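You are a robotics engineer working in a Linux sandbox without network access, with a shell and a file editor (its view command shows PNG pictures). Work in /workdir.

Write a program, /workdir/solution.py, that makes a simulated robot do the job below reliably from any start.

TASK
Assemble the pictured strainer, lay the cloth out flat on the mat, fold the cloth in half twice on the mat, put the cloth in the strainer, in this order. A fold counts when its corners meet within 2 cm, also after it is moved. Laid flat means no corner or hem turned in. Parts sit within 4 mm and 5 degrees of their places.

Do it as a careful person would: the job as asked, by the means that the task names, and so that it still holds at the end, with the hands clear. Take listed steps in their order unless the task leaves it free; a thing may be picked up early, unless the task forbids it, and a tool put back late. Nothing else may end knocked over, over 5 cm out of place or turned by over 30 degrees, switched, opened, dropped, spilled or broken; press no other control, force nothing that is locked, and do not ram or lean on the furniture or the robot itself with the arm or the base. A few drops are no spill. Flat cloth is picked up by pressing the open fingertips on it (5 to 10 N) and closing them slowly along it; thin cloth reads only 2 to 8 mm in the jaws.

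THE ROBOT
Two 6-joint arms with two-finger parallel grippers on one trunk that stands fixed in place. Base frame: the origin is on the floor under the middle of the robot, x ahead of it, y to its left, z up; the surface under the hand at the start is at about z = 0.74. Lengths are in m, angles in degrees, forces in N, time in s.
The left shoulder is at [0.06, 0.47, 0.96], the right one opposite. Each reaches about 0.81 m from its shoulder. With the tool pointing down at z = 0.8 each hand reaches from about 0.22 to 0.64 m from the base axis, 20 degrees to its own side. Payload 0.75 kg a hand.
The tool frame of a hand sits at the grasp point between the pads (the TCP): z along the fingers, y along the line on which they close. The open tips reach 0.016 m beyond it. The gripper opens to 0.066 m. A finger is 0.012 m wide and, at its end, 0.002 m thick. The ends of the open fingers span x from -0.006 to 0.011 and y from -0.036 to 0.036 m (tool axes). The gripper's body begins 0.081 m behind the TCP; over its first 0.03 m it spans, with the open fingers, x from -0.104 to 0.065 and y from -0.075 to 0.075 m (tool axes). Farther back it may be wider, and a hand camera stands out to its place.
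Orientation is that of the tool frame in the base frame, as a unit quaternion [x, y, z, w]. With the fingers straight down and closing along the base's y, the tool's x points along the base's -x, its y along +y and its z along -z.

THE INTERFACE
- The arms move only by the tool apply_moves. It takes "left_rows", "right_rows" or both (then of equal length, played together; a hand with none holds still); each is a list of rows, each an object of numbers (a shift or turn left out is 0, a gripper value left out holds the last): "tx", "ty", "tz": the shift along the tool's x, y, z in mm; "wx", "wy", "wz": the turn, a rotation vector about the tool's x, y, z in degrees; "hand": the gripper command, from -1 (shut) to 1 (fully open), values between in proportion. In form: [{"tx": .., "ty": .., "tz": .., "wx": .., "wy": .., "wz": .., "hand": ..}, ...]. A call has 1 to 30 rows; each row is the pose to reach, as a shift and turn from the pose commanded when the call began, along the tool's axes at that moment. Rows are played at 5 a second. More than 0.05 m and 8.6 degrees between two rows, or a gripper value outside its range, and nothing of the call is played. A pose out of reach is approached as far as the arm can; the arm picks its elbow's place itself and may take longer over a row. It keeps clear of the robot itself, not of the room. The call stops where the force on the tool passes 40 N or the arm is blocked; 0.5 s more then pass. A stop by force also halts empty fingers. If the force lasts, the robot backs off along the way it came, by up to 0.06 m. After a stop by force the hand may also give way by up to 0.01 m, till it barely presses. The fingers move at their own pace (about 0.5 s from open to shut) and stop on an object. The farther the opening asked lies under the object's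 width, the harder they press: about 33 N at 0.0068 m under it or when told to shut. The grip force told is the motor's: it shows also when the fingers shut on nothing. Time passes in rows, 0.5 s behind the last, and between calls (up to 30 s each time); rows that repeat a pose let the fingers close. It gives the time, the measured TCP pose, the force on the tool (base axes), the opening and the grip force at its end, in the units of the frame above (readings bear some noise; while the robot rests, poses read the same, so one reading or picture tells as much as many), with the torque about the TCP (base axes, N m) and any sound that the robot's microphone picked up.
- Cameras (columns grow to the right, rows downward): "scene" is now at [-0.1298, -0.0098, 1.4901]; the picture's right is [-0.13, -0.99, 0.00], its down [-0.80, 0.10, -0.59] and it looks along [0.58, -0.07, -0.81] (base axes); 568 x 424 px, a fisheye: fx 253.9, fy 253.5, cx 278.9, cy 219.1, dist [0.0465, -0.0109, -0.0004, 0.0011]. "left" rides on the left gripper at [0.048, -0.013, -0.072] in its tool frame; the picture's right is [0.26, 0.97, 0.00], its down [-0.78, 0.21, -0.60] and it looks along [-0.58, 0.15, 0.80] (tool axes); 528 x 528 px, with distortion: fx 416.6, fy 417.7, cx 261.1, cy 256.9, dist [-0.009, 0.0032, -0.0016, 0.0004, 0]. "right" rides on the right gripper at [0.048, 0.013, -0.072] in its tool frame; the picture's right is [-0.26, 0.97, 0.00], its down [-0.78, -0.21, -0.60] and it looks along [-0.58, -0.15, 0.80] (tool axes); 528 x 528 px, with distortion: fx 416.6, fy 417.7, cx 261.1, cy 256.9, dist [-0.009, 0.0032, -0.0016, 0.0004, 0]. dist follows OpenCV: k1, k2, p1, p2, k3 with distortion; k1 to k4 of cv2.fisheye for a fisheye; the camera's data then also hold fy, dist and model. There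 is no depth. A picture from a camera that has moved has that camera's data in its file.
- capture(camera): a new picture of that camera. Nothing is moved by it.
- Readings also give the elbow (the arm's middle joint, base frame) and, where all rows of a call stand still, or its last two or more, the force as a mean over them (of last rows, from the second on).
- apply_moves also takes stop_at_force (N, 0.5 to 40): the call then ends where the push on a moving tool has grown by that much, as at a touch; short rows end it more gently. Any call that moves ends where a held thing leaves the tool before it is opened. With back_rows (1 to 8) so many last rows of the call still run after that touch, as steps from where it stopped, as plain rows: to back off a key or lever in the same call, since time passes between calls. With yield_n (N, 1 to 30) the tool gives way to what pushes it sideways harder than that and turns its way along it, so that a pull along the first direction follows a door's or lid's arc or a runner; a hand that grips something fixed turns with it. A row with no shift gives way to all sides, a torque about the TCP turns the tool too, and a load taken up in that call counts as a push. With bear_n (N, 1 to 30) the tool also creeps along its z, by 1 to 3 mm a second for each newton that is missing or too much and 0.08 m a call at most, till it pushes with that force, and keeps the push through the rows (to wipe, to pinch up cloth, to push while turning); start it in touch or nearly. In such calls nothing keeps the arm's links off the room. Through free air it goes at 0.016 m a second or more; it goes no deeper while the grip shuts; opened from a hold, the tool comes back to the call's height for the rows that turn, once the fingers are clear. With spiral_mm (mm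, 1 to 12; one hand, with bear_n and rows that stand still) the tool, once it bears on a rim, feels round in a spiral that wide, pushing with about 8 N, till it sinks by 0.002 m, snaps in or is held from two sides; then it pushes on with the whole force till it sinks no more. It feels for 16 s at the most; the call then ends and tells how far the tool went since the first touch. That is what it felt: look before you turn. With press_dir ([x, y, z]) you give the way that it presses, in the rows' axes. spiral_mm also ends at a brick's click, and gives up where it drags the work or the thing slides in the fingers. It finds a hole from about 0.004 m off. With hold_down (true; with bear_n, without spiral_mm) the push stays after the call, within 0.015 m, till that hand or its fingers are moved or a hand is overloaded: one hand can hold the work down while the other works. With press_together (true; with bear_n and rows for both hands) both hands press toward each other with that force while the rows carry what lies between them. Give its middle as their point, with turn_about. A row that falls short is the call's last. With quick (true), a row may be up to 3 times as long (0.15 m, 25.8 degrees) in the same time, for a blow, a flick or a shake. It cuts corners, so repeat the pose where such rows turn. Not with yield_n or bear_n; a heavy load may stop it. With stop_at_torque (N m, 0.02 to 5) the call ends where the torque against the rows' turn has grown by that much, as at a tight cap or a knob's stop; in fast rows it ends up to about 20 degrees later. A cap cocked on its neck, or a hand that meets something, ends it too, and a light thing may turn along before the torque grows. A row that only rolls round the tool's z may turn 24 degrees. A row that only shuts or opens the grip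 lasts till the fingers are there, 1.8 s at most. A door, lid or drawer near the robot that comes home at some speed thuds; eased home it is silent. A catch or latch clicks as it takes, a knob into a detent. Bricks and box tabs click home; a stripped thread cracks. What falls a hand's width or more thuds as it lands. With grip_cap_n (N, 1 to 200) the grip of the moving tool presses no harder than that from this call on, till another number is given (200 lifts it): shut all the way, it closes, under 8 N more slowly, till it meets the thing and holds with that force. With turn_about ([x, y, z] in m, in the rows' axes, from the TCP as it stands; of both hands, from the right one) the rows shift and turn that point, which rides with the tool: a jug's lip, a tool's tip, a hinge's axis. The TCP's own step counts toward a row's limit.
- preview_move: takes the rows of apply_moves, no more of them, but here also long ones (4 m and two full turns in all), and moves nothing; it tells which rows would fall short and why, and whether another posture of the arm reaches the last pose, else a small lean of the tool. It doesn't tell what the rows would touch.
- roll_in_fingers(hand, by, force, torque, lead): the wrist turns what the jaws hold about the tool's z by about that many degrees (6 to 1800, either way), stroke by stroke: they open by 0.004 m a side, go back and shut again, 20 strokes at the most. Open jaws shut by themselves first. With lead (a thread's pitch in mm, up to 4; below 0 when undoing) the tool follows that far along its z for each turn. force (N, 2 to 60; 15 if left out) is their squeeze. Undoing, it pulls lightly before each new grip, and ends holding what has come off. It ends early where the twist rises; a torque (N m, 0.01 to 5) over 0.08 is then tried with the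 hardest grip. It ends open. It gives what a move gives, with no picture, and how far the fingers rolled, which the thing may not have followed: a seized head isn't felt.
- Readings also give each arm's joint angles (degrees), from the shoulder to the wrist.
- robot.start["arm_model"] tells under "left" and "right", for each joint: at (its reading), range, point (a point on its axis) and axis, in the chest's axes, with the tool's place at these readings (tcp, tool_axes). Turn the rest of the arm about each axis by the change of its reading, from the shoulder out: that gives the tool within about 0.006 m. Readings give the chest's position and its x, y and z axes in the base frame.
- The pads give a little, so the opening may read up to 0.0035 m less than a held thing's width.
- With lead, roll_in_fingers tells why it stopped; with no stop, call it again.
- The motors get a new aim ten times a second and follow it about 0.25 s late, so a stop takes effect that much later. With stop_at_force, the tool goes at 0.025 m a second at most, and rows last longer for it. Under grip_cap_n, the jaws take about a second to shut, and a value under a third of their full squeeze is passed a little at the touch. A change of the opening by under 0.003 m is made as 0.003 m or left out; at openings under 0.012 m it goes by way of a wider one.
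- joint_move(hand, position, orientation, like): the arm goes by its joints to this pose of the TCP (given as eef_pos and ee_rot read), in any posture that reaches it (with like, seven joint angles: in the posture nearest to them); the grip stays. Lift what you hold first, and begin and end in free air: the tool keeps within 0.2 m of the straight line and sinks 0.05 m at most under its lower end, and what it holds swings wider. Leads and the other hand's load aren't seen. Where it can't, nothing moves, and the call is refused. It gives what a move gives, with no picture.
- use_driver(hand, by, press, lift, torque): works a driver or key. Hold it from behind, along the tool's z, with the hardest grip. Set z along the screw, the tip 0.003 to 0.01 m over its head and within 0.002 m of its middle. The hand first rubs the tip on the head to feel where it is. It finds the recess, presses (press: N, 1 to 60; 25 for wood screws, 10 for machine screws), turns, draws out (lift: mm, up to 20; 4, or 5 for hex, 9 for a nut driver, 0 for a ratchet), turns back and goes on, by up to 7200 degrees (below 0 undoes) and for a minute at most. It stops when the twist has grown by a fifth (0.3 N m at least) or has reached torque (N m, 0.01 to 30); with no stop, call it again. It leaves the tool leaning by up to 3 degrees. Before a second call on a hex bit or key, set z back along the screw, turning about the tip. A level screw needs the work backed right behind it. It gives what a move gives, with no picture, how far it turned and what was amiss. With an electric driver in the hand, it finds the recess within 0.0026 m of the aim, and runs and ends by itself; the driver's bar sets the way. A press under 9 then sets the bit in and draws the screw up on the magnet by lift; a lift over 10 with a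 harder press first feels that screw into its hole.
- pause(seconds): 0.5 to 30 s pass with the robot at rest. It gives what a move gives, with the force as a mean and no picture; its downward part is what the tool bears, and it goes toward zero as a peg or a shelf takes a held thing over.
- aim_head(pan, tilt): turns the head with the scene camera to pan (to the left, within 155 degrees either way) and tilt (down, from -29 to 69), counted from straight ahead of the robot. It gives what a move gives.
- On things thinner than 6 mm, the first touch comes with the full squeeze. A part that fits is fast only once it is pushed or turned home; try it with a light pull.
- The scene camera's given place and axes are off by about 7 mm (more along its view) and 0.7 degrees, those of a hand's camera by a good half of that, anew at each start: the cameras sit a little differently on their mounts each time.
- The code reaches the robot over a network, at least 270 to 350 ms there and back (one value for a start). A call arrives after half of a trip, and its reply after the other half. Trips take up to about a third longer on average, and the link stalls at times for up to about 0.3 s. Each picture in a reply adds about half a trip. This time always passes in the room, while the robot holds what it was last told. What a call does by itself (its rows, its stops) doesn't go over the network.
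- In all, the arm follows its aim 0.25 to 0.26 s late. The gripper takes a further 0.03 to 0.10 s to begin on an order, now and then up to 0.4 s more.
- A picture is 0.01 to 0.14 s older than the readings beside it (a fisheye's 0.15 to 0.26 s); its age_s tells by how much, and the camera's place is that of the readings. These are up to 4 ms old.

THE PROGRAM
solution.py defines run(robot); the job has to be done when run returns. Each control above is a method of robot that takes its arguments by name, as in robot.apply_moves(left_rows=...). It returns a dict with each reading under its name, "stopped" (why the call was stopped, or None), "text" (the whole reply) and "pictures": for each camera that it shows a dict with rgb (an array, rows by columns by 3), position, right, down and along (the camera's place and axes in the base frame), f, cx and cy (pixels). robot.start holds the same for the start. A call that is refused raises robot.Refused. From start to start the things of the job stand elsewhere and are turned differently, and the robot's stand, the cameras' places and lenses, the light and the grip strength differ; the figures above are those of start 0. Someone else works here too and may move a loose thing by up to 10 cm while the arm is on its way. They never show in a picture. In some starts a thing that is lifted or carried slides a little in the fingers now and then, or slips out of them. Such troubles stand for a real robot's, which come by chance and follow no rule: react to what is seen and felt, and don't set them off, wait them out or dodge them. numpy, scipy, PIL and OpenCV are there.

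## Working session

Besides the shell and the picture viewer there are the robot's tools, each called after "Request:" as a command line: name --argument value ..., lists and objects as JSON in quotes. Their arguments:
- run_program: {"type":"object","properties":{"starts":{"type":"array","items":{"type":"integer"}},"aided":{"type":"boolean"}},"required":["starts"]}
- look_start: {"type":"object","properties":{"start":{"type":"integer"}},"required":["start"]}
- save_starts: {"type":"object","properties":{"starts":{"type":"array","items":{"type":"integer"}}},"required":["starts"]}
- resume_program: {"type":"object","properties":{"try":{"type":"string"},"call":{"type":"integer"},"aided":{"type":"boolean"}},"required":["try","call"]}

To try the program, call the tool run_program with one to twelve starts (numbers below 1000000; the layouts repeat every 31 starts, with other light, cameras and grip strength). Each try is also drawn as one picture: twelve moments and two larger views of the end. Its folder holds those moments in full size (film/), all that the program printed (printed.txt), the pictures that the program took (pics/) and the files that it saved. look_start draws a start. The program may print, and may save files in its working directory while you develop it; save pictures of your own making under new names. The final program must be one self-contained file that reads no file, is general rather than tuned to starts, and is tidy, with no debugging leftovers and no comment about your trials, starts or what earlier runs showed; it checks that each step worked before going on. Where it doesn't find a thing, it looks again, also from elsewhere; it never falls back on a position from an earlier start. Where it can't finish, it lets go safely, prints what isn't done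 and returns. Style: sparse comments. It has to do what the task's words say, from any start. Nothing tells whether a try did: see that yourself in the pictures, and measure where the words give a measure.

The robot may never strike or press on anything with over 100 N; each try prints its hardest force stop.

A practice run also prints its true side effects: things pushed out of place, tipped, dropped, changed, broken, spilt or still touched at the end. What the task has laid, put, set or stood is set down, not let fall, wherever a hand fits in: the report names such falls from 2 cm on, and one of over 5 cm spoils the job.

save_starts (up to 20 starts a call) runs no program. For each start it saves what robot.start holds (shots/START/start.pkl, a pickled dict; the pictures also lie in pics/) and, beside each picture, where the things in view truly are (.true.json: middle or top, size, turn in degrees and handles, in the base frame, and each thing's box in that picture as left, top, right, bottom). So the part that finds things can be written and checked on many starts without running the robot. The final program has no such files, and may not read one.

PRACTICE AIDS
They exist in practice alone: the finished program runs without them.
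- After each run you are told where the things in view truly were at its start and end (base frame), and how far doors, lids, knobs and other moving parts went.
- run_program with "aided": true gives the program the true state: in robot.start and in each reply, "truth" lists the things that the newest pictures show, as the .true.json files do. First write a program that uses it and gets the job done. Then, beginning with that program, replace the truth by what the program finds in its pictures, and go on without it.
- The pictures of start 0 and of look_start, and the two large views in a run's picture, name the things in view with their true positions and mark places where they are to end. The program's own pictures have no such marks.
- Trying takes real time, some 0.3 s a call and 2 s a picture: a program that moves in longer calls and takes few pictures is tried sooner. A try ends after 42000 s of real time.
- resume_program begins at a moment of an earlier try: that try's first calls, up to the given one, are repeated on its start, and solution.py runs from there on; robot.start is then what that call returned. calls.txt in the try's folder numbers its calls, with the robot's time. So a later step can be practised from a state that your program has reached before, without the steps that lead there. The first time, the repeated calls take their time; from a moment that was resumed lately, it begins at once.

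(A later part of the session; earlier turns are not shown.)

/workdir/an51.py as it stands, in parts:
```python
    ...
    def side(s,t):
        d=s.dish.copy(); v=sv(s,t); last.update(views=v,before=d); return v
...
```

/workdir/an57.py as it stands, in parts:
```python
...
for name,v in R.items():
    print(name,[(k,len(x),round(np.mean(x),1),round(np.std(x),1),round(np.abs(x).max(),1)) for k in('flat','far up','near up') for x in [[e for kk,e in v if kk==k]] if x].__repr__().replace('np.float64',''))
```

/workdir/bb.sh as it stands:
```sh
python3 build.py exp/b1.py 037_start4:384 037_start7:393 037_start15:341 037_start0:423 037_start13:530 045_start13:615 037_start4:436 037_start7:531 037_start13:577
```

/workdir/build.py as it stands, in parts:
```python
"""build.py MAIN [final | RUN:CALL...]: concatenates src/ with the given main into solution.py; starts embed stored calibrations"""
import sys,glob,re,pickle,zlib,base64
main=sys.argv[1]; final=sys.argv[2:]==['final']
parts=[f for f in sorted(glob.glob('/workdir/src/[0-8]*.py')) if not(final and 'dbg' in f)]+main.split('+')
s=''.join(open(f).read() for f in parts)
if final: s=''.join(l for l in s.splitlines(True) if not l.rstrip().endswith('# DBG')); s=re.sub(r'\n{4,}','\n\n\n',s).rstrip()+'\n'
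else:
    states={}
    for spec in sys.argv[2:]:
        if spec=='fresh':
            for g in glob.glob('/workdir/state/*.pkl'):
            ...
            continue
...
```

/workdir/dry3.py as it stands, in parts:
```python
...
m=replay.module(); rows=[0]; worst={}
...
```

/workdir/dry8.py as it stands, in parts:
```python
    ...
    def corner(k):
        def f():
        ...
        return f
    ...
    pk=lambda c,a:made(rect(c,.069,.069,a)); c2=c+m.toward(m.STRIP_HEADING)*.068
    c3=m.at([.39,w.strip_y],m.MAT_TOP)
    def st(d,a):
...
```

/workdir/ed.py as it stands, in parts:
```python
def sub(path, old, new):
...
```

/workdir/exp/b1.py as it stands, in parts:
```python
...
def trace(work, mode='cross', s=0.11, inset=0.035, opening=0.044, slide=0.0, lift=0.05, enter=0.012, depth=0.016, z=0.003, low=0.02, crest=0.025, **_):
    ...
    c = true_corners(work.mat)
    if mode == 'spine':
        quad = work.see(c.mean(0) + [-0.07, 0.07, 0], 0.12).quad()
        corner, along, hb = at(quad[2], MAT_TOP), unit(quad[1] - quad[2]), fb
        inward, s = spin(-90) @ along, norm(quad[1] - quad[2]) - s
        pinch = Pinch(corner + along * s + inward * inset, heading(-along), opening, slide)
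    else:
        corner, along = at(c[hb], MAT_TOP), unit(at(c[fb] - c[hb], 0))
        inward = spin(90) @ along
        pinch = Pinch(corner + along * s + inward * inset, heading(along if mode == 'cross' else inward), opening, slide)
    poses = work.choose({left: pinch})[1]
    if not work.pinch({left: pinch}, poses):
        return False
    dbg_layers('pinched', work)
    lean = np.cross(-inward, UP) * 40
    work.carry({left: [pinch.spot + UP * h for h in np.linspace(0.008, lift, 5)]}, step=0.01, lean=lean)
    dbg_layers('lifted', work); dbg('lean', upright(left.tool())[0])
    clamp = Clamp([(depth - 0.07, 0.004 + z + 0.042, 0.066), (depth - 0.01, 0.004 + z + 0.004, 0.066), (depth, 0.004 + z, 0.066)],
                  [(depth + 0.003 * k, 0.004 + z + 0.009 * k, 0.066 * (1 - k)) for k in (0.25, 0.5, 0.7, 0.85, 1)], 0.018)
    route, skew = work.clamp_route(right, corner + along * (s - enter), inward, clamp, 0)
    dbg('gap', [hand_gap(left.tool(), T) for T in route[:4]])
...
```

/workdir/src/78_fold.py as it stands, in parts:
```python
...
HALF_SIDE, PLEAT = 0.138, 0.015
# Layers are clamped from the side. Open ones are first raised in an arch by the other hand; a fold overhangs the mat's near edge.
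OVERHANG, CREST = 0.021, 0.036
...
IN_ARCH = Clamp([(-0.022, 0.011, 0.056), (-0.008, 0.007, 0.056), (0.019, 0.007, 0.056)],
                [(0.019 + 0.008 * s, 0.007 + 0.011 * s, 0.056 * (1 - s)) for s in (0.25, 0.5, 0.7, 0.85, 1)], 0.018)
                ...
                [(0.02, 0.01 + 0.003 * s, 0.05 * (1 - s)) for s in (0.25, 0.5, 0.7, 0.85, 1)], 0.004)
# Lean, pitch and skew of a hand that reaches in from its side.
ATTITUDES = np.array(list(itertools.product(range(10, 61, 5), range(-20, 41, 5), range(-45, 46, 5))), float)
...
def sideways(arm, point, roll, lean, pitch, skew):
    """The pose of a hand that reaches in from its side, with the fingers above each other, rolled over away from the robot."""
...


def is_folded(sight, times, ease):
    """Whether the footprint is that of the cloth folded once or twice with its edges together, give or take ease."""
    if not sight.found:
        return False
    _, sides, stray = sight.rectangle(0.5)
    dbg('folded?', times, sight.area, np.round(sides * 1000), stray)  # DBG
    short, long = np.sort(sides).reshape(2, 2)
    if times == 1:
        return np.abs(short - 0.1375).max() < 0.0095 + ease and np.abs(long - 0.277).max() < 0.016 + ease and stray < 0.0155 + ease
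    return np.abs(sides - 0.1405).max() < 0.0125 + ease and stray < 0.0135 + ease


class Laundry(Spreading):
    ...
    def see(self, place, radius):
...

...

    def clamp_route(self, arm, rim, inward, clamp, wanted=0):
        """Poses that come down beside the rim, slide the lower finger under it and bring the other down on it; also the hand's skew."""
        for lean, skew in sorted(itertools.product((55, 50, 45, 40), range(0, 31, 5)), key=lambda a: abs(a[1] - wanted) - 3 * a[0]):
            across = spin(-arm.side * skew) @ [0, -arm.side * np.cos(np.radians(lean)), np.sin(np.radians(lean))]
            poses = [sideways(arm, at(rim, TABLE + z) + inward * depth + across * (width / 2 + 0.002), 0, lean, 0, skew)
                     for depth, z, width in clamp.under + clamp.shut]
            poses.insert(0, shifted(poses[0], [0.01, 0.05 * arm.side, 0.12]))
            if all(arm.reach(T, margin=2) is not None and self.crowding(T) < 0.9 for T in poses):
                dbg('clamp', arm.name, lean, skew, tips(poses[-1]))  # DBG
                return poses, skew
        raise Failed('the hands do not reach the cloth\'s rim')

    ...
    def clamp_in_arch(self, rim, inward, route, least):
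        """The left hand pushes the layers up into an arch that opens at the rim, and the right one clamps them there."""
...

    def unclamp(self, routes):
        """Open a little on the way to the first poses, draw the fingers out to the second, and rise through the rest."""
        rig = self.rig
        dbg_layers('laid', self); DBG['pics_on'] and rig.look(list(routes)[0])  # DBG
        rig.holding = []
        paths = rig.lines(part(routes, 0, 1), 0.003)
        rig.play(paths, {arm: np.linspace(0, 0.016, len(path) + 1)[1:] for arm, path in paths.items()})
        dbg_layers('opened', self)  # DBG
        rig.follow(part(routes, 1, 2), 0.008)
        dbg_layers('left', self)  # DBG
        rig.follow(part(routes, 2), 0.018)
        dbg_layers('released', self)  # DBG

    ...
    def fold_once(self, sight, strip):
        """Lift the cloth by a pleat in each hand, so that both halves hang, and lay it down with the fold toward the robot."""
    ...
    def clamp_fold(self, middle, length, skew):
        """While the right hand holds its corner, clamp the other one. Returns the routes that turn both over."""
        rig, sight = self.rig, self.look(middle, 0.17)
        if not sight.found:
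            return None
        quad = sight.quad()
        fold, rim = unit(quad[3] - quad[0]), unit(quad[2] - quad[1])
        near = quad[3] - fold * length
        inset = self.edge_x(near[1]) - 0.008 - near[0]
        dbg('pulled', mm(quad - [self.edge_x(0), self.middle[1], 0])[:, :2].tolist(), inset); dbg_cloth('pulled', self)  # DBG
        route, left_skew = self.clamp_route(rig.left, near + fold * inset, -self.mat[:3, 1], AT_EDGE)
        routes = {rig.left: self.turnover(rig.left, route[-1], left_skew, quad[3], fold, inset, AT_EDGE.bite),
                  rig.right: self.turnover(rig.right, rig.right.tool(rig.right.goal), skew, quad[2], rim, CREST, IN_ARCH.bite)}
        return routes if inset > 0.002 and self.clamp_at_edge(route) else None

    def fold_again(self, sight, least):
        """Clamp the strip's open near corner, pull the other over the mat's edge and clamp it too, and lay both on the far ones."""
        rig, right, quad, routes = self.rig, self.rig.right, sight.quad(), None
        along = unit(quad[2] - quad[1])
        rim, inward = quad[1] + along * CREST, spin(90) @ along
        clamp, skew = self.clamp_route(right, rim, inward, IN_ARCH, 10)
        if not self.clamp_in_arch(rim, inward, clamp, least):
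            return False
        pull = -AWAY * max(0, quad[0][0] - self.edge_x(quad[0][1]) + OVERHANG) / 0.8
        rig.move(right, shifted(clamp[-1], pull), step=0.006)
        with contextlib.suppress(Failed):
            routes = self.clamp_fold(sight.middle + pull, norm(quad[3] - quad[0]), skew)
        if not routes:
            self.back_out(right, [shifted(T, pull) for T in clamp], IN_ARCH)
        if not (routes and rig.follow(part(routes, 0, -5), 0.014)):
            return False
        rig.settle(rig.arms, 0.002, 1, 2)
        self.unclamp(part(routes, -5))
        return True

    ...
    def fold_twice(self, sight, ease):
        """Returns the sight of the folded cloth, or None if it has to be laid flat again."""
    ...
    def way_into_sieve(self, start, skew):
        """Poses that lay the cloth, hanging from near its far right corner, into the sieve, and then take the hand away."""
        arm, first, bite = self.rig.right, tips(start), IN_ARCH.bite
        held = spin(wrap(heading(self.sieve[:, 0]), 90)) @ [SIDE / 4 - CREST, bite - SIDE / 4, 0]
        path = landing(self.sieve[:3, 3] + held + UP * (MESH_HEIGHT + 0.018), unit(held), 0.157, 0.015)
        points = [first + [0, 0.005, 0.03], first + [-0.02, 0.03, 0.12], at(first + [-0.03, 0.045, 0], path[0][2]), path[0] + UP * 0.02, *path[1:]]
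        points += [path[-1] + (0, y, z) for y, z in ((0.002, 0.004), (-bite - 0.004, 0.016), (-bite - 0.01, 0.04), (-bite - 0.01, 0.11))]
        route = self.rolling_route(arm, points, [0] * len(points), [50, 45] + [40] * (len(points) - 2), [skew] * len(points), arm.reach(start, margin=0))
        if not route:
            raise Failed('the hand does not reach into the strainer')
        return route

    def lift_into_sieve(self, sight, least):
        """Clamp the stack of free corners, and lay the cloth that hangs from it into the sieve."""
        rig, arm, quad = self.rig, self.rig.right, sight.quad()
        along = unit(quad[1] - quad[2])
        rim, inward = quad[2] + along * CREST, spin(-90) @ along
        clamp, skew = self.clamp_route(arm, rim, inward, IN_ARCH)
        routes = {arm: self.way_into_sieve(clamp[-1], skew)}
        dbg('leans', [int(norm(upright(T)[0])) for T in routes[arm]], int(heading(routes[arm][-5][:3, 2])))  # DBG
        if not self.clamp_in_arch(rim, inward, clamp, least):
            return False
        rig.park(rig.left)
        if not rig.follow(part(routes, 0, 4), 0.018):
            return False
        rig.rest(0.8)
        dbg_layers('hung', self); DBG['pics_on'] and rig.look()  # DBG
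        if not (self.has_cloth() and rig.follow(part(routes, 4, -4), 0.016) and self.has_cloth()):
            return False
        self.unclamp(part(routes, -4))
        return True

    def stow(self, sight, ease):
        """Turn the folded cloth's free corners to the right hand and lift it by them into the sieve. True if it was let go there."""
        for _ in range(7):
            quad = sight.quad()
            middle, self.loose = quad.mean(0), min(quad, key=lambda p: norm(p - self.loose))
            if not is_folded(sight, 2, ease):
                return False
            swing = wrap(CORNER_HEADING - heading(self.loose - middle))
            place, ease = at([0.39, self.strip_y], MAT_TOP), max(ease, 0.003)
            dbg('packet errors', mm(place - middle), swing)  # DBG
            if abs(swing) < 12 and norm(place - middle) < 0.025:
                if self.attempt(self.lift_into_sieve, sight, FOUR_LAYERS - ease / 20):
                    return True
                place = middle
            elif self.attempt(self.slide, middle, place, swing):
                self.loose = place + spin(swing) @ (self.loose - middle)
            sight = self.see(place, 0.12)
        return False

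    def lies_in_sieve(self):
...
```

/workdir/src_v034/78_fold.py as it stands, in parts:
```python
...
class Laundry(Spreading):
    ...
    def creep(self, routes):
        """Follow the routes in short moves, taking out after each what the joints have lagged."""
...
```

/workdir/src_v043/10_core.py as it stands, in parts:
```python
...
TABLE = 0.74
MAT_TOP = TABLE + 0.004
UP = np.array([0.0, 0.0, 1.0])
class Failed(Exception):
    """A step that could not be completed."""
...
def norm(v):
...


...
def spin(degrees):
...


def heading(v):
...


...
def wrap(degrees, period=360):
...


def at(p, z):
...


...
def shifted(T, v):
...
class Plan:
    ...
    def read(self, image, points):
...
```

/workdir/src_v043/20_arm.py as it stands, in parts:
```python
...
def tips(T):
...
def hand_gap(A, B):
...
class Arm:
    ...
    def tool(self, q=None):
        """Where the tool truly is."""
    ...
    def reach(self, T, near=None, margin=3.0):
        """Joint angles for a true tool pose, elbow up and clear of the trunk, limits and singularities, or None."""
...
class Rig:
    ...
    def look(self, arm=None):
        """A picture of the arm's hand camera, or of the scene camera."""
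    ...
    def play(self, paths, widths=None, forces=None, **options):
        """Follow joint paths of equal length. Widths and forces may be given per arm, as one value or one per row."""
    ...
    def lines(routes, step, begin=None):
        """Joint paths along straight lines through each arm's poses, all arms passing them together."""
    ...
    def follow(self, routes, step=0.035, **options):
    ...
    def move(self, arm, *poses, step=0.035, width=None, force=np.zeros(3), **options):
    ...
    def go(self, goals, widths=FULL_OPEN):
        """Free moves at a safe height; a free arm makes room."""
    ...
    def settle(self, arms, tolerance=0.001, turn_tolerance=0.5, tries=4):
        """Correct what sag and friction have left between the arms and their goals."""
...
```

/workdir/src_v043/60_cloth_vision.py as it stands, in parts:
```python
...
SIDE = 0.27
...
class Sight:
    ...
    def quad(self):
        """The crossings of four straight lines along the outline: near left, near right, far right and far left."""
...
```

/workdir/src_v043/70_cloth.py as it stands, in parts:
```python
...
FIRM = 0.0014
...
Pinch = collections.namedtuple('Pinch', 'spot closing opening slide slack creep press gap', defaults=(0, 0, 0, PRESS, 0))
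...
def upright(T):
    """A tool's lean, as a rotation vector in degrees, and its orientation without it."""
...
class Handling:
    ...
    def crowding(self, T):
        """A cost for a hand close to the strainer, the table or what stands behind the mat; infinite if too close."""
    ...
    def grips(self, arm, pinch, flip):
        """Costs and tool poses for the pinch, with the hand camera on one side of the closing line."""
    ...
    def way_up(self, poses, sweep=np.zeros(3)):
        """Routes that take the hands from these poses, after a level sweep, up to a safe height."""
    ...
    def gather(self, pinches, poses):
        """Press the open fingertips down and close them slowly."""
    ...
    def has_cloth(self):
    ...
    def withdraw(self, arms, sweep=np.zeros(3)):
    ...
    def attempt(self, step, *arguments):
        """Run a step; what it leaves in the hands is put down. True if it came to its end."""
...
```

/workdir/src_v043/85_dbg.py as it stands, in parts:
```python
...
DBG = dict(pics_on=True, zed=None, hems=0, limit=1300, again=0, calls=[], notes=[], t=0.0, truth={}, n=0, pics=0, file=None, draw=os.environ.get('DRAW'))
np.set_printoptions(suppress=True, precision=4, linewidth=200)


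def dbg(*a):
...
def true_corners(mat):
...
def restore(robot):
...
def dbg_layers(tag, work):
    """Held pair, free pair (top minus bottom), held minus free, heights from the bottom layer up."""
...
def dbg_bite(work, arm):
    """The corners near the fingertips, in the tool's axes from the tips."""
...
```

```bash
cd /workdir && cp -r src src_v053 && python3 - <<'EOF'
import re
from ed import sub
p='/workdir/src/78_fold.py'
s=open(p).read()
a=s.index('# Layers are clamped from the side.'); b=s.index('# Lean, pitch and skew')
s=s[:a]+'''# Layers are clamped from the side. A fold is reached where it overhangs the mat's near edge, open layers through a tent.
OVERHANG, TENT, INSET = 0.021, 0.045, 0.03
TWO_LAYERS, FOUR_LAYERS = 0.002, 0.003
# The lower fingertip's way: the share of the rim still to trace, how far in from the rim, how high above the table, and the opening.
Clamp = collections.namedtuple('Clamp', 'under shut bite')
IN_TENT = Clamp([(1, -0.054, 0.049, 0.066), (1, 0.006, 0.011, 0.066), (1, 0.016, 0.007, 0.066), (0.35, 0.016, 0.007, 0.066), (0, 0.016, 0.007, 0.066)],
                [(0, 0.016 + 0.003 * s, 0.007 + 0.009 * s, 0.066 * (1 - s)) for s in (0.25, 0.5, 0.7, 0.85, 1)], 0.018)
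AT_EDGE = Clamp([(0, depth, z, 0.05) for depth, z in ((-0.03, 0.008), (-0.016, 0.003), (-0.006, 0.0016), (0.009, 0.0016), (0.014, 0.006), (0.02, 0.01))],
                [(0, 0.02, 0.01 + 0.003 * s, 0.05 * (1 - s)) for s in (0.25, 0.5, 0.7, 0.85, 1)], 0.004)
'''+s[b:]
a=s.index('    def clamp_route('); b=s.index('    def unclamp(')
s=s[:a]+'''    def clamp_route(self, arm, rim, inward, clamp, wanted=0, entry=np.zeros(3), roll=0):
        """Poses that slide the lower finger under the rim, from an entry beside it, and bring the other down on it; also the hand's skew."""
        for lean, skew in sorted(itertools.product((55, 50, 45, 40), range(0, 31, 5)), key=lambda a: abs(a[1] - wanted) - 3 * a[0]):
            poses = [finger_at(arm, at(rim + entry * share, TABLE + z) + inward * depth, width, roll * share, lean, skew)
                     for share, depth, z, width in clamp.under + clamp.shut]
            poses.insert(0, shifted(poses[0], [0.01, 0.03 * arm.side, 0.89 - tips(poses[0])[2]]))
            if all(arm.reach(T, margin=2) is not None and self.crowding(T) < 0.9 for T in poses):
                dbg('clamp', arm.name, lean, skew, tips(poses[-1]))  # DBG
                return poses, skew
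        raise Failed('the hands do not reach the cloth\\'s rim')

    def squeeze(self, arm, route, marks):
        path = self.rig.lines({arm: route}, 0.05)[arm]
        return self.rig.play({arm: path}, {arm: np.interp(np.linspace(0, len(marks) - 1, len(path)), range(len(marks)), [mark[3] for mark in marks])})

    def back_out(self, arm, route, clamp):
        self.rig.holding = [other for other in self.rig.holding if other is not arm]
        self.squeeze(arm, route[-2:len(clamp.under) - 1:-1], clamp.shut[-2::-1] + clamp.under[-1:])
        self.rig.move(arm, shifted(route[len(clamp.under)], [0, 0.045 * arm.side, 0.004]), step=0.012)

    def clamp(self, arm, route, clamp, least):
        """Shut on the rim that lies on the lower finger. A hand that reads less than all layers lets go and backs out again."""
        dbg_layers('under', self); DBG['pics_on'] and self.rig.look(arm)  # DBG
        done = self.squeeze(arm, route[-len(clamp.shut):], clamp.shut) and arm.width > least
        dbg_layers('clamped', self); dbg_bite(self, arm); DBG['pics_on'] and self.rig.look(arm)  # DBG
        if done:
            self.rig.holding.append(arm)
        else:
            self.back_out(arm, route, clamp)
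        return done

    def tent_grip(self, pinch, route):
        """The left hand's poses before and after the pinch, leaning out of the way of the right hand's route."""
        left = self.rig.left
        for _, T, end in sorted((option for flip in (90, -90) for option in self.grips(left, pinch, flip)), key=lambda option: option[0]):
            if T[1, 2] < -0.38 and all(hand_gap(shifted(end, UP * z), S) > 0.003 for z, S in zip((TENT, TENT, 0), route[2:])) and self.way_up({left: T}):
                dbg('tent', int(norm(upright(T)[0])), np.round(T[:3, 0], 1), [hand_gap(shifted(end, UP * z), S) for z, S in zip((TENT, TENT, 0), route[2:])])  # DBG
                return T, end
        raise Failed('the hands do not reach the cloth\\'s corner')

    def clamp_in_tent(self, pinch, route, least):
        """The left hand pinches and lifts all layers and spreads them again once the right one's finger is under them, on its way to the corner."""
        rig, (left, right) = self.rig, self.rig.arms
        T, end = self.tent_grip(pinch, route)
        if not self.pinch({left: pinch}, {left: T}, tries=1):
            return False
        dbg_layers('pinched', self)  # DBG
        done = left.width > P.get('pleat', 0.0028)
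        if done:
            rig.move(left, shifted(end, UP * TENT), step=0.01)
            rig.go({right: route[0]})
            dbg_layers('lifted', self)  # DBG
            rig.follow({right: route[1:2]}, 0.02); DBG['pics_on'] and rig.look(right)  # DBG
            done = self.has_cloth() and rig.follow({right: route[1:3]}, 0.015)
            rig.settle([right], 0.0015, 0.7, 2)
            done = done and self.creep({right: route[3:4]})
            dbg_layers('entered', self); DBG['pics_on'] and rig.look(right)  # DBG
            done = done and self.creep({right: route[4:5], left: [shifted(end, UP * 0.015)]})
            dbg_layers('traced', self); DBG['pics_on'] and rig.look(right)  # DBG
        self.gather({left: pinch._replace(opening=0, gap=pinch.opening, slide=-pinch.slide)}, {left: end})
        dbg_layers('spread', self)  # DBG
        rig.holding = []
        done = done and self.creep({right: route[5:6]}) and self.clamp(right, route, IN_TENT, least)
        rig.move(left, shifted(left.tool(), UP * 0.003))
        self.withdraw([left])
        dbg_layers('handed', self)  # DBG
        return done

    def clamp_at_edge(self, route):
        """A finger that rubs on the table tries again higher, one that gets no cloth deeper."""
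        rig, left, shift = self.rig, self.rig.left, np.zeros(3)
        rig.go({left: route[0]}, AT_EDGE.under[0][3])
        for _ in range(4):
            poses = [shifted(T, shift) for T in route]
            rig.follow({left: poses[1:2]}, 0.02)
            rig.settle([left], 0.0015, 0.7, 2)
            if not self.creep({left: poses[2:len(AT_EDGE.under) + 1]}):
                shift = shift + UP * 0.001
            elif self.clamp(left, poses, AT_EDGE, FIRM):
                return True
            else:
                shift = shift - self.mat[:3, 1] * 0.007
        rig.follow({left: route[:1]}, 0.02)
        return False

'''+s[b:]
s=s.replace('''def is_folded(''','''def finger_at(arm, tip, width, roll, lean, skew):
    """The sideways pose in which the lower fingertip is at tip."""
    T = sideways(arm, tip, roll, lean, 0, skew)
    return shifted(T, T[:3, 1] * np.sign(T[2, 1]) * (width / 2 + 0.002) + UP * 0.008 * abs(T[2, 0]))


def is_folded(''',1)
open(p,'w').write(s)
sub('78_fold.py','''        rim, inward = quad[1] + along * CREST, spin(90) @ along
        clamp, skew = self.clamp_route(right, rim, inward, IN_ARCH, 10)
        if not self.clamp_in_arch(rim, inward, clamp, least):
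''','''        inward = spin(90) @ along
        clamp, skew = self.clamp_route(right, quad[1] + along * INSET, inward, IN_TENT, 10, along * (P.get('s', 0.11) - 0.008 - INSET), -P.get('roll', 30))
        pinch = Pinch(quad[1] + along * P.get('s', 0.11) + inward * P.get('inset', 0.035), heading(along), P.get('opening', 0.044), press=P.get('press', 6))
        if not self.clamp_in_tent(pinch, clamp, least):
''')
sub('78_fold.py','[shifted(T, pull) for T in clamp], IN_ARCH)','[shifted(T, pull) for T in clamp], IN_TENT)')
sub('78_fold.py','quad[2], rim, CREST, IN_ARCH.bite)}','quad[2], rim, INSET, IN_TENT.bite)}')
sub('78_fold.py','''tips(start), IN_ARCH.bite
        held = spin(wrap(heading(self.sieve[:, 0]), 90)) @ [SIDE / 4 - CREST,''','''tips(start), IN_TENT.bite
        held = spin(wrap(heading(self.sieve[:, 0]), 90)) @ [SIDE / 4 - INSET,''')
sub('78_fold.py','''        rim, inward = quad[2] + along * CREST, spin(-90) @ along
        clamp, skew = self.clamp_route(arm, rim, inward, IN_ARCH)
''','''        rim, inward = quad[2] + along * INSET, spin(-90) @ along
        pinch = Pinch(quad[1] - along * 0.03 + inward * 0.03, heading(-along), 0.044, 0.02)
        clamp, skew = self.clamp_route(arm, rim, inward, IN_TENT, 0, quad[1] - along * 0.036 - rim, 25)
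''')
sub('78_fold.py','if not self.clamp_in_arch(rim, inward, clamp, least):\n            return False\n        rig.park','if not self.clamp_in_tent(pinch, clamp, least):\n            return False\n        rig.park')
sub('78_fold.py','place, ease = at([0.39, self.strip_y], MAT_TOP)','place, ease = at([0.465, self.strip_y], MAT_TOP)')
sub('85_dbg.py','np.set_printoptions','P = {}\nnp.set_printoptions')
sub('/workdir/dry8.py','c3=m.at([.39,','c3=m.at([.465,')
EOF
python3 build.py src/90_main.py && python3 dry8.py two stow; grep "=====\|clamp \|tent\|leans" /tmp/dbg.txt | sed 's/np.float64//g' | cut -c1-170 | head -120
```

```text
-0.05 two True rows 206 cpu 0.9 {'jump': 0.17, 'gap': 0.008}
-0.05 two_l True rows 218 cpu 0.9 {'jump': 0.174, 'gap': 0.01}
-0.05 two_r True rows 219 cpu 0.8 {'jump': 0.166, 'gap': 0.006}
-0.05 two_r2 True rows 214 cpu 0.7 {'jump': 0.176, 'gap': 0.007}
-0.05 two_back False rows 132 cpu 0.5 {'jump': 0.128, 'gap': 0.008}
-0.05 stow True rows 201 cpu 0.6 {'jump': 0.144, 'gap': 0.003}
-0.05 stow_l True rows 197 cpu 0.8 {'jump': 0.184, 'gap': 0.004}
-0.05 stow_r True rows 195 cpu 0.6 {'jump': 0.166, 'gap': 0.003}
-0.05 stow_f True rows 199 cpu 0.9 {'jump': 0.203, 'gap': 0.004}
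-0.05 stow_n True rows 196 cpu 0.7 {'jump': 0.182, 'gap': 0.003}
0 two True rows 210 cpu 0.8 {'jump': 0.188, 'gap': 0.01}
0 two_l True rows 219 cpu 0.8 {'jump': 0.168, 'gap': 0.01}
0 two_r True rows 225 cpu 0.8 {'jump': 0.319, 'gap': 0.009}
0 two_r2 True rows 220 cpu 0.7 {'jump': 0.161, 'gap': 0.005}
0 two_back False rows 135 cpu 0.5 {'jump': 0.151, 'gap': 0.01}
0 stow True rows 200 cpu 0.7 {'jump': 0.192, 'gap': 0.003}
0 stow_l True rows 198 cpu 0.7 {'jump': 0.202, 'gap': 0.004}
0 stow_r True rows 196 cpu 0.6 {'jump': 0.168, 'gap': 0.003}
0 stow_f FAILED the hands do not reach the cloth's rim rows 14 cpu 0.4 {'jump': 0.083, 'gap': 0.019}
0 stow_n True rows 184 cpu 0.7 {'jump': 0.18, 'gap': 0.003}
0.05 two True rows 213 cpu 0.9 {'jump': 0.164, 'gap': 0.008}
0.05 two_l True rows 221 cpu 0.9 {'jump': 0.164, 'gap': 0.007}
0.05 two_r True rows 229 cpu 1.1 {'jump': 0.239, 'gap': 0.003, 'gather1956': 0.003, 'clamp_in_tent2446': 0.003}
0.05 two_r2 True rows 223 cpu 0.9 {'jump': 0.214, 'gap': 0.003}
0.05 two_back False rows 136 cpu 0.5 {'jump': 0.138, 'gap': 0.008}
0.05 stow True rows 201 cpu 0.7 {'jump': 0.22, 'gap': 0.003}
0.05 stow_l FAILED the hands do not reach the cloth's rim rows 13 cpu 0.3 {'jump': 0.086, 'gap': 0.013}
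0.05 stow_r FAILED the hands do not reach the cloth's corner rows 1 cpu 0.4 {'jump': 0.0, 'gap': 0.013}
0.05 stow_f FAILED the hands do not reach the cloth's rim rows 1 cpu 0.3 {'jump': 0.0, 'gap': 0.013}
0.05 stow_n True rows 186 cpu 0.6 {'jump': 0.191, 'gap': 0.002, 'clamp_in_tent2444': 0.002}
0.1 two True rows 220 cpu 1.2 {'jump': 0.234, 'gap': 0.004}
0.1 two_l True rows 225 cpu 0.9 {'jump': 0.173, 'gap': 0.007}
0.1 two_r True rows 230 cpu 2.0 {'jump': 0.218, 'gap': 0.004}
0.1 two_r2 True rows 226 cpu 0.9 {'jump': 0.278, 'gap': 0.0, 'clamp_in_tent2444': 0.001}
0.1 two_back False rows 140 cpu 0.5 {'jump': 0.234, 'gap': 0.004}
0.1 stow FAILED the hands do not reach the cloth's rim rows 15 cpu 0.3 {'jump': 0.134, 'gap': 0.032}
0.1 stow_l FAILED the hands do not reach the cloth's rim rows 4 cpu 0.2 {'jump': 0.134, 'gap': 0.051}
0.1 stow_r FAILED the hands do not reach the cloth's rim rows 4 cpu 0.3 {'jump': 0.134, 'gap': 0.051}
0.1 stow_f FAILED the hands do not reach the cloth's rim rows 4 cpu 0.3 {'jump': 0.134, 'gap': 0.051}
0.1 stow_n FAILED the hands do not reach the cloth's corner rows 4 cpu 0.4 {'jump': 0.134, 'gap': 0.051}
[0 0s p0] ===== -0.05 two
[0 0s p0] clamp right 55 10 [ 0.3188 -0.0481  0.7576]
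[0 0s p0] tent 24 [-0.1  0.9 -0.4] [(0.01690123331345949), (0.011412460189751256), (0.008663377604801913)]
[0 0s p0] clamp left 55 5 [0.2758 0.0469 0.7546]
[0 0s p0] ===== -0.05 two_l
[0 0s p0] clamp right 55 10 [ 0.3275 -0.0434  0.7576]
[0 0s p0] tent 24 [-0.1  0.9 -0.4] [(0.015308191525428866), (0.01027608057021935), (0.010914403454693399)]
[0 0s p0] clamp left 55 5 [0.2758 0.0503 0.7546]
[0 0s p0] ===== -0.05 two_r
[0 0s p0] clamp right 55 10 [ 0.3113 -0.0531  0.7576]
[0 0s p0] tent 24 [-0.   0.9 -0.4] [(0.018530453107089413), (0.012628355907702381), (0.006689865499065294)]
[0 0s p0] clamp left 55 5 [0.2758 0.0442 0.7546]
[0 0s p0] ===== -0.05 two_r2
[0 0s p0] clamp right 55 0 [ 0.3177 -0.0654  0.7576]
[0 0s p0] tent 24 [-0.1  0.9 -0.4] [(0.010707449552307872), (0.006889064647261093), (0.009982015266580452)]
[0 0s p0] clamp left 55 5 [0.276  0.0292 0.7546]
[0 0s p0] ===== -0.05 two_back
[0 0s p0] clamp right 55 10 [ 0.3188 -0.0481  0.7576]
[0 0s p0] tent 24 [-0.1  0.9 -0.4] [(0.01690123331345949), (0.011412460189751256), (0.008663377604801913)]
[0 0s p0] ===== -0.05 stow
[0 0s p0] clamp right 55 0 [ 0.5069 -0.0389  0.7576]
[0 0s p0] leans [50, 45, 40, 40, 40, 40, 40, 40, 40, 40, 40, 35, 35, 40, 40, 40] 90
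[0 0s p0] tent 27 [-0.1  0.9 -0.5] [(0.00844162063421297), (0.0034586492192302007), (0.007064621460415005)]
[0 0s p0] ===== -0.05 stow_l
[0 0s p0] clamp right 55 0 [ 0.5153 -0.0111  0.7576]
[0 0s p0] leans [50, 45, 40, 42, 40, 40, 40, 40, 40, 40, 40, 35, 35, 40, 40, 40] 90
[0 0s p0] tent 32 [-0.2  0.8 -0.5] [(0.013939742053102467), (0.007517426700737363), (0.0036050652003229086)]
[0 0s p0] ===== -0.05 stow_r
[0 0s p0] clamp right 55 0 [ 0.4969 -0.0652  0.7576]
[0 0s p0] leans [50, 45, 40, 40, 40, 40, 40, 40, 40, 40, 40, 35, 35, 40, 40, 40] 90
[0 0s p0] tent 40 [ 0.1  0.8 -0.6] [(0.008224930685146431), (0.003319599311090493), (0.015163717049879705)]
[0 0s p0] ===== -0.05 stow_f
[0 0s p0] clamp right 45 0 [ 0.5343 -0.0298  0.7574]
[0 0s p0] leans [50, 45, 40, 42, 40, 40, 40, 40, 40, 40, 40, 35, 35, 40, 40, 40] 90
[0 0s p0] tent 31 [-0.2  0.8 -0.5] [(0.009385027305283214), (0.00471471428668313), (0.004244442585486202)]
[0 0s p0] ===== -0.05 stow_n
[0 0s p0] clamp right 55 0 [ 0.4779 -0.0462  0.7576]
[0 0s p0] leans [50, 45, 40, 40, 40, 40, 40, 40, 40, 40, 40, 35, 35, 40, 40, 40] 90
[0 0s p0] tent 40 [ 0.1  0.8 -0.6] [(0.008224936236555968), (0.003319602781696185), (0.015163722683696796)]
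[0 0s p0] ===== 0 two
[0 0s p0] clamp right 55 5 [ 0.319  -0.009   0.7576]
[0 0s p0] tent 24 [-0.1  0.9 -0.4] [(0.01454031190891276), (0.009752601661689616), (0.01206129059437144)]
[0 0s p0] clamp left 55 5 [0.276  0.0859 0.7546]
[0 0s p0] ===== 0 two_l
[0 0s p0] clamp right 55 10 [ 0.3277 -0.0044  0.7576]
[0 0s p0] tent 24 [-0.1  0.9 -0.4] [(0.01530819192470339), (0.010276080846980996), (0.01091440286673374)]
[0 0s p0] clamp left 55 5 [0.2759 0.0893 0.7546]
[0 0s p0] ===== 0 two_r
[0 0s p0] clamp right 55 5 [ 0.3115 -0.0141  0.7576]
[0 0s p0] tent 24 [-0.   0.9 -0.4] [(0.01615904069825787), (0.0108754971995735), (0.009685654254819959)]
[0 0s p0] clamp left 55 5 [0.276  0.0832 0.7546]
[0 0s p0] ===== 0 two_r2
[0 0s p0] clamp right 55 20 [ 0.3175 -0.0265  0.7576]
[0 0s p0] tent 24 [-0.1  0.9 -0.4] [(0.020047625779261533), (0.013796784358818487), (0.005486437246967022)]
[0 0s p0] clamp left 55 5 [0.2761 0.0682 0.7546]
[0 0s p0] ===== 0 two_back
[0 0s p0] clamp right 55 5 [ 0.319  -0.009   0.7576]
[0 0s p0] tent 24 [-0.1  0.9 -0.4] [(0.01454031190891276), (0.009752601661689616), (0.01206129059437144)]
[0 0s p0] ===== 0 stow
[0 0s p0] clamp right 55 0 [0.5069 0.0001 0.7576]
[0 0s p0] leans [50, 45, 40, 36, 40, 40, 40, 40, 40, 40, 40, 35, 35, 40, 40, 40] 90
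[0 0s p0] tent 28 [-0.1  0.9 -0.5] [(0.008441618239507285), (0.003458647618072405), (0.0070646257883138774)]
[0 0s p0] ===== 0 stow_l
[0 0s p0] clamp right 55 0 [0.5153 0.0279 0.7576]
[0 0s p0] leans [50, 45, 44, 43, 41, 40, 40, 40, 40, 40, 40, 35, 35, 40, 40, 40] 90
[0 0s p0] tent 32 [-0.2  0.8 -0.5] [(0.01393974510420473), (0.007517428817495063), (0.0036050761933993578)]
[0 0s p0] ===== 0 stow_r
[0 0s p0] clamp right 55 0 [ 0.4969 -0.0262  0.7576]
[0 0s p0] leans [50, 45, 40, 40, 40, 40, 40, 40, 40, 40, 40, 35, 35, 40, 40, 40] 90
[0 0s p0] tent 40 [ 0.1  0.8 -0.6] [(0.008224935367588991), (0.003319602238439301), (0.015163722214888634)]
[0 0s p0] ===== 0 stow_f
[0 0s p0] ===== 0 stow_n
[0 0s p0] clamp right 55 0 [ 0.4779 -0.0072  0.7576]
[0 0s p0] leans [50, 45, 40, 40, 40, 40, 40, 40, 40, 40, 40, 35, 35, 40, 40, 40] 90
[0 0s p0] tent 40 [ 0.1  0.8 -0.6] [(0.008224933846897051), (0.003319601287739782), (0.01516372118466831)]
[0 0s p0] ===== 0.05 two
[0 0s p0] clamp right 55 0 [0.3193 0.03   0.7576]
[0 0s p0] tent 24 [-0.1  0.9 -0.4] [(0.012221118608387399), (0.008022113846094713), (0.011043687900573643)]
[0 0s p0] clamp left 55 0 [0.2762 0.1249 0.7546]
[0 0s p0] ===== 0.05 two_l
[0 0s p0] clamp right 55 15 [0.3277 0.0345 0.7576]
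[0 0s p0] tent 24 [-0.1  0.9 -0.4] [(0.017675556705937016), (0.011984580879321667), (0.007667157034201907)]
[0 0s p0] clamp left 55 0 [0.2761 0.1283 0.7546]
[0 0s p0] ===== 0.05 two_r
[0 0s p0] clamp right 55 30 [0.3112 0.0248 0.7576]
[0 0s p0] tent 32 [-0.   0.8 -0.5] [(0.03006411706020752), (0.022198187511552787), (0.003062200622524297)]
[0 0s p0] clamp left 55 0 [0.2762 0.1222 0.7546]
[0 0s p0] ===== 0.05 two_r2
[0 0s p0] clamp right 45 10 [0.3177 0.0128 0.7574]
[0 0s p0] tent 27 [-0.1  0.9 -0.5] [(0.011645561832321592), (0.004334818092480555), (0.007324015956717295)]
[0 0s p0] clamp left 55 0 [0.2763 0.1072 0.7546]
[0 0s p0] ===== 0.05 two_back
[0 0s p0] clamp right 55 0 [0.3193 0.03   0.7576]
[0 0s p0] tent 24 [-0.1  0.9 -0.4] [(0.012221118608387399), (0.008022113846094713), (0.011043687900573643)]
[0 0s p0] ===== 0.05 stow
[0 0s p0] clamp right 55 0 [0.5069 0.0391 0.7576]
[0 0s p0] leans [50, 45, 44, 36, 40, 40, 40, 40, 40, 40, 40, 35, 35, 40, 40, 40] 90
[0 0s p0] tent 27 [-0.1  0.9 -0.5] [(0.008441617544270256), (0.003458647153220146), (0.007064637184470229)]
[0 0s p0] ===== 0.05 stow_l
[0 0s p0] ===== 0.05 stow_r
[0 0s p0] clamp right 45 0 [0.4969 0.0131 0.7574]
[0 0s p0] leans [50, 45, 40, 36, 40, 40, 40, 40, 40, 40, 40, 35, 35, 40, 40, 40] 90
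    if not self.clamp_in_tent(pinch, clamp, least):
  File "/workdir/solution.py", line 2430, in clamp_in_tent
    T, end = self.tent_grip(pinch, route)
  File "/workdir/solution.py", line 2425, in tent_grip
[0 0s p0] ===== 0.05 stow_f
[0 0s p0] ===== 0.05 stow_n
[0 0s p0] clamp right 55 5 [0.4778 0.0318 0.7576]
[0 0s p0] leans [50, 44, 44, 40, 40, 40, 40, 40, 40, 40, 40, 35, 35, 40, 40, 40] 95
[0 0s p0] tent 44 [ 0.1  0.7 -0.7] [(0.008141107487025024), (0.0030110475932334513), (0.01748627018344024)]
[0 0s p0] ===== 0.1 two
[0 0s p0] clamp right 55 30 [0.3188 0.0708 0.7576]
[0 0s p0] tent 32 [-0.1  0.8 -0.5] [(0.028514503125880098), (0.02083122075393496), (0.00429443783710428)]
[0 0s p0] clamp left 55 0 [0.2763 0.1659 0.7546]
[0 0s p0] ===== 0.1 two_l
[0 0s p0] clamp right 55 15 [0.3278 0.0755 0.7576]
[0 0s p0] tent 24 [-0.1  0.9 -0.4] [(0.01767555791162072), (0.01198458177872289), (0.007667155553725)]
[0 0s p0] clamp left 55 0 [0.2762 0.1693 0.7546]
[0 0s p0] ===== 0.1 two_r
```

```bash
cd /workdir && cat > exp/b2.py <<'EOF'


def pop():
    lines = open('/workdir/QUEUE').read().strip().split('\n')
    open('/workdir/QUEUE', 'w').write('\n'.join(lines[1:] or lines))
    dbg('VARIANT', lines[0])
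    return eval('dict(' + lines[0] + ')')


def run(robot):
    rig, mat, sieve = restore(robot)
    work = Laundry(rig, mat, sieve)
    P.update(pop())
    DBG['limit'] = DBG['t'] + P.get('time', 330)
    c = true_corners(mat)
    if np.ptp(c[:, :2], axis=0).max() > 0.2:
        order = np.argsort(c[:, 0])
        DBG['zed'] = [sorted(pair, key=lambda i: c[i, 2]) for pair in (order[:2], order[2:])]
        work.fold_once = lambda *a: True
        work.fold_once.__name__ = 'nothing'
        sight = work.fold_twice(None, 0.003)
    else:
        a, b, cc, d = np.argsort(c[:, 2])
        DBG['zed'] = (d, cc), (a, b)
        sight = work.see(c.mean(0) + [-0.07, 0.07, 0], 0.12)
        work.loose = sight.quad()[2]
    if sight and is_folded(sight, 2, 0.02):
        work.attempt(work.find_strainer)
        work.stow(sight, 0.01) and work.lies_in_sieve()
EOF
sed -i 's/exp\/b1.py/exp\/b2.py/' bb.sh; echo "s=0.11" > QUEUE; sh bb.sh
```

```text
(no output)
```

Request:
resume_program --try "037_start7" --call 393 --aided true

```text
start 7: the program ran to its end; ended at 983 s after 165 calls; force stops 0; side effects: none; picture: runs/054_start7/film.png
truly, at the start (base frame, m): bearer rail middle [0.557, -0.435, 0.757], turned -92.0 degrees; bearer rail middle [0.603, -0.37, 0.757], turned -90.0 degrees; bearer rail middle [0.653, -0.29, 0.757], turned -98.0 degrees; strainer middle [0.385, 0.282, 0.758], turned -84.0 degrees; cloth middle [0.596, 0.262, 0.756], its own corners [[0.646, 0.353, 0.741], [0.627, 0.245, 0.741], [0.562, 0.154, 0.741], [0.618, 0.323, 0.742]], 25% lying open; mat top [0.453, -0.05, 0.744], turned 90.0 degrees; strain sieve top [0.385, 0.282, 0.751], turned -84.0 degrees; stoneware dish middle [0.398, -0.375, 0.765], turned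 -90.0 degrees
truly, at the end (base frame, m): bearer rail middle [0.323, -0.374, 0.791], turned -90.0 degrees; bearer rail middle [0.398, -0.374, 0.791], turned -90.0 degrees; bearer rail middle [0.473, -0.376, 0.791], turned -90.0 degrees; strainer middle [0.397, -0.374, 0.809], turned -90.0 degrees; cloth middle [0.393, -0.389, 0.809], its own corners [[0.455, -0.442, 0.817], [0.462, -0.447, 0.82], [0.468, -0.451, 0.803], [0.459, -0.441, 0.821]], 26% lying open; mat top [0.453, -0.05, 0.744], turned 90.0 degrees; strain sieve top [0.397, -0.374, 0.802], turned -90.0 degrees; stoneware dish middle [0.398, -0.375, 0.765], turned -90.0 degrees
```

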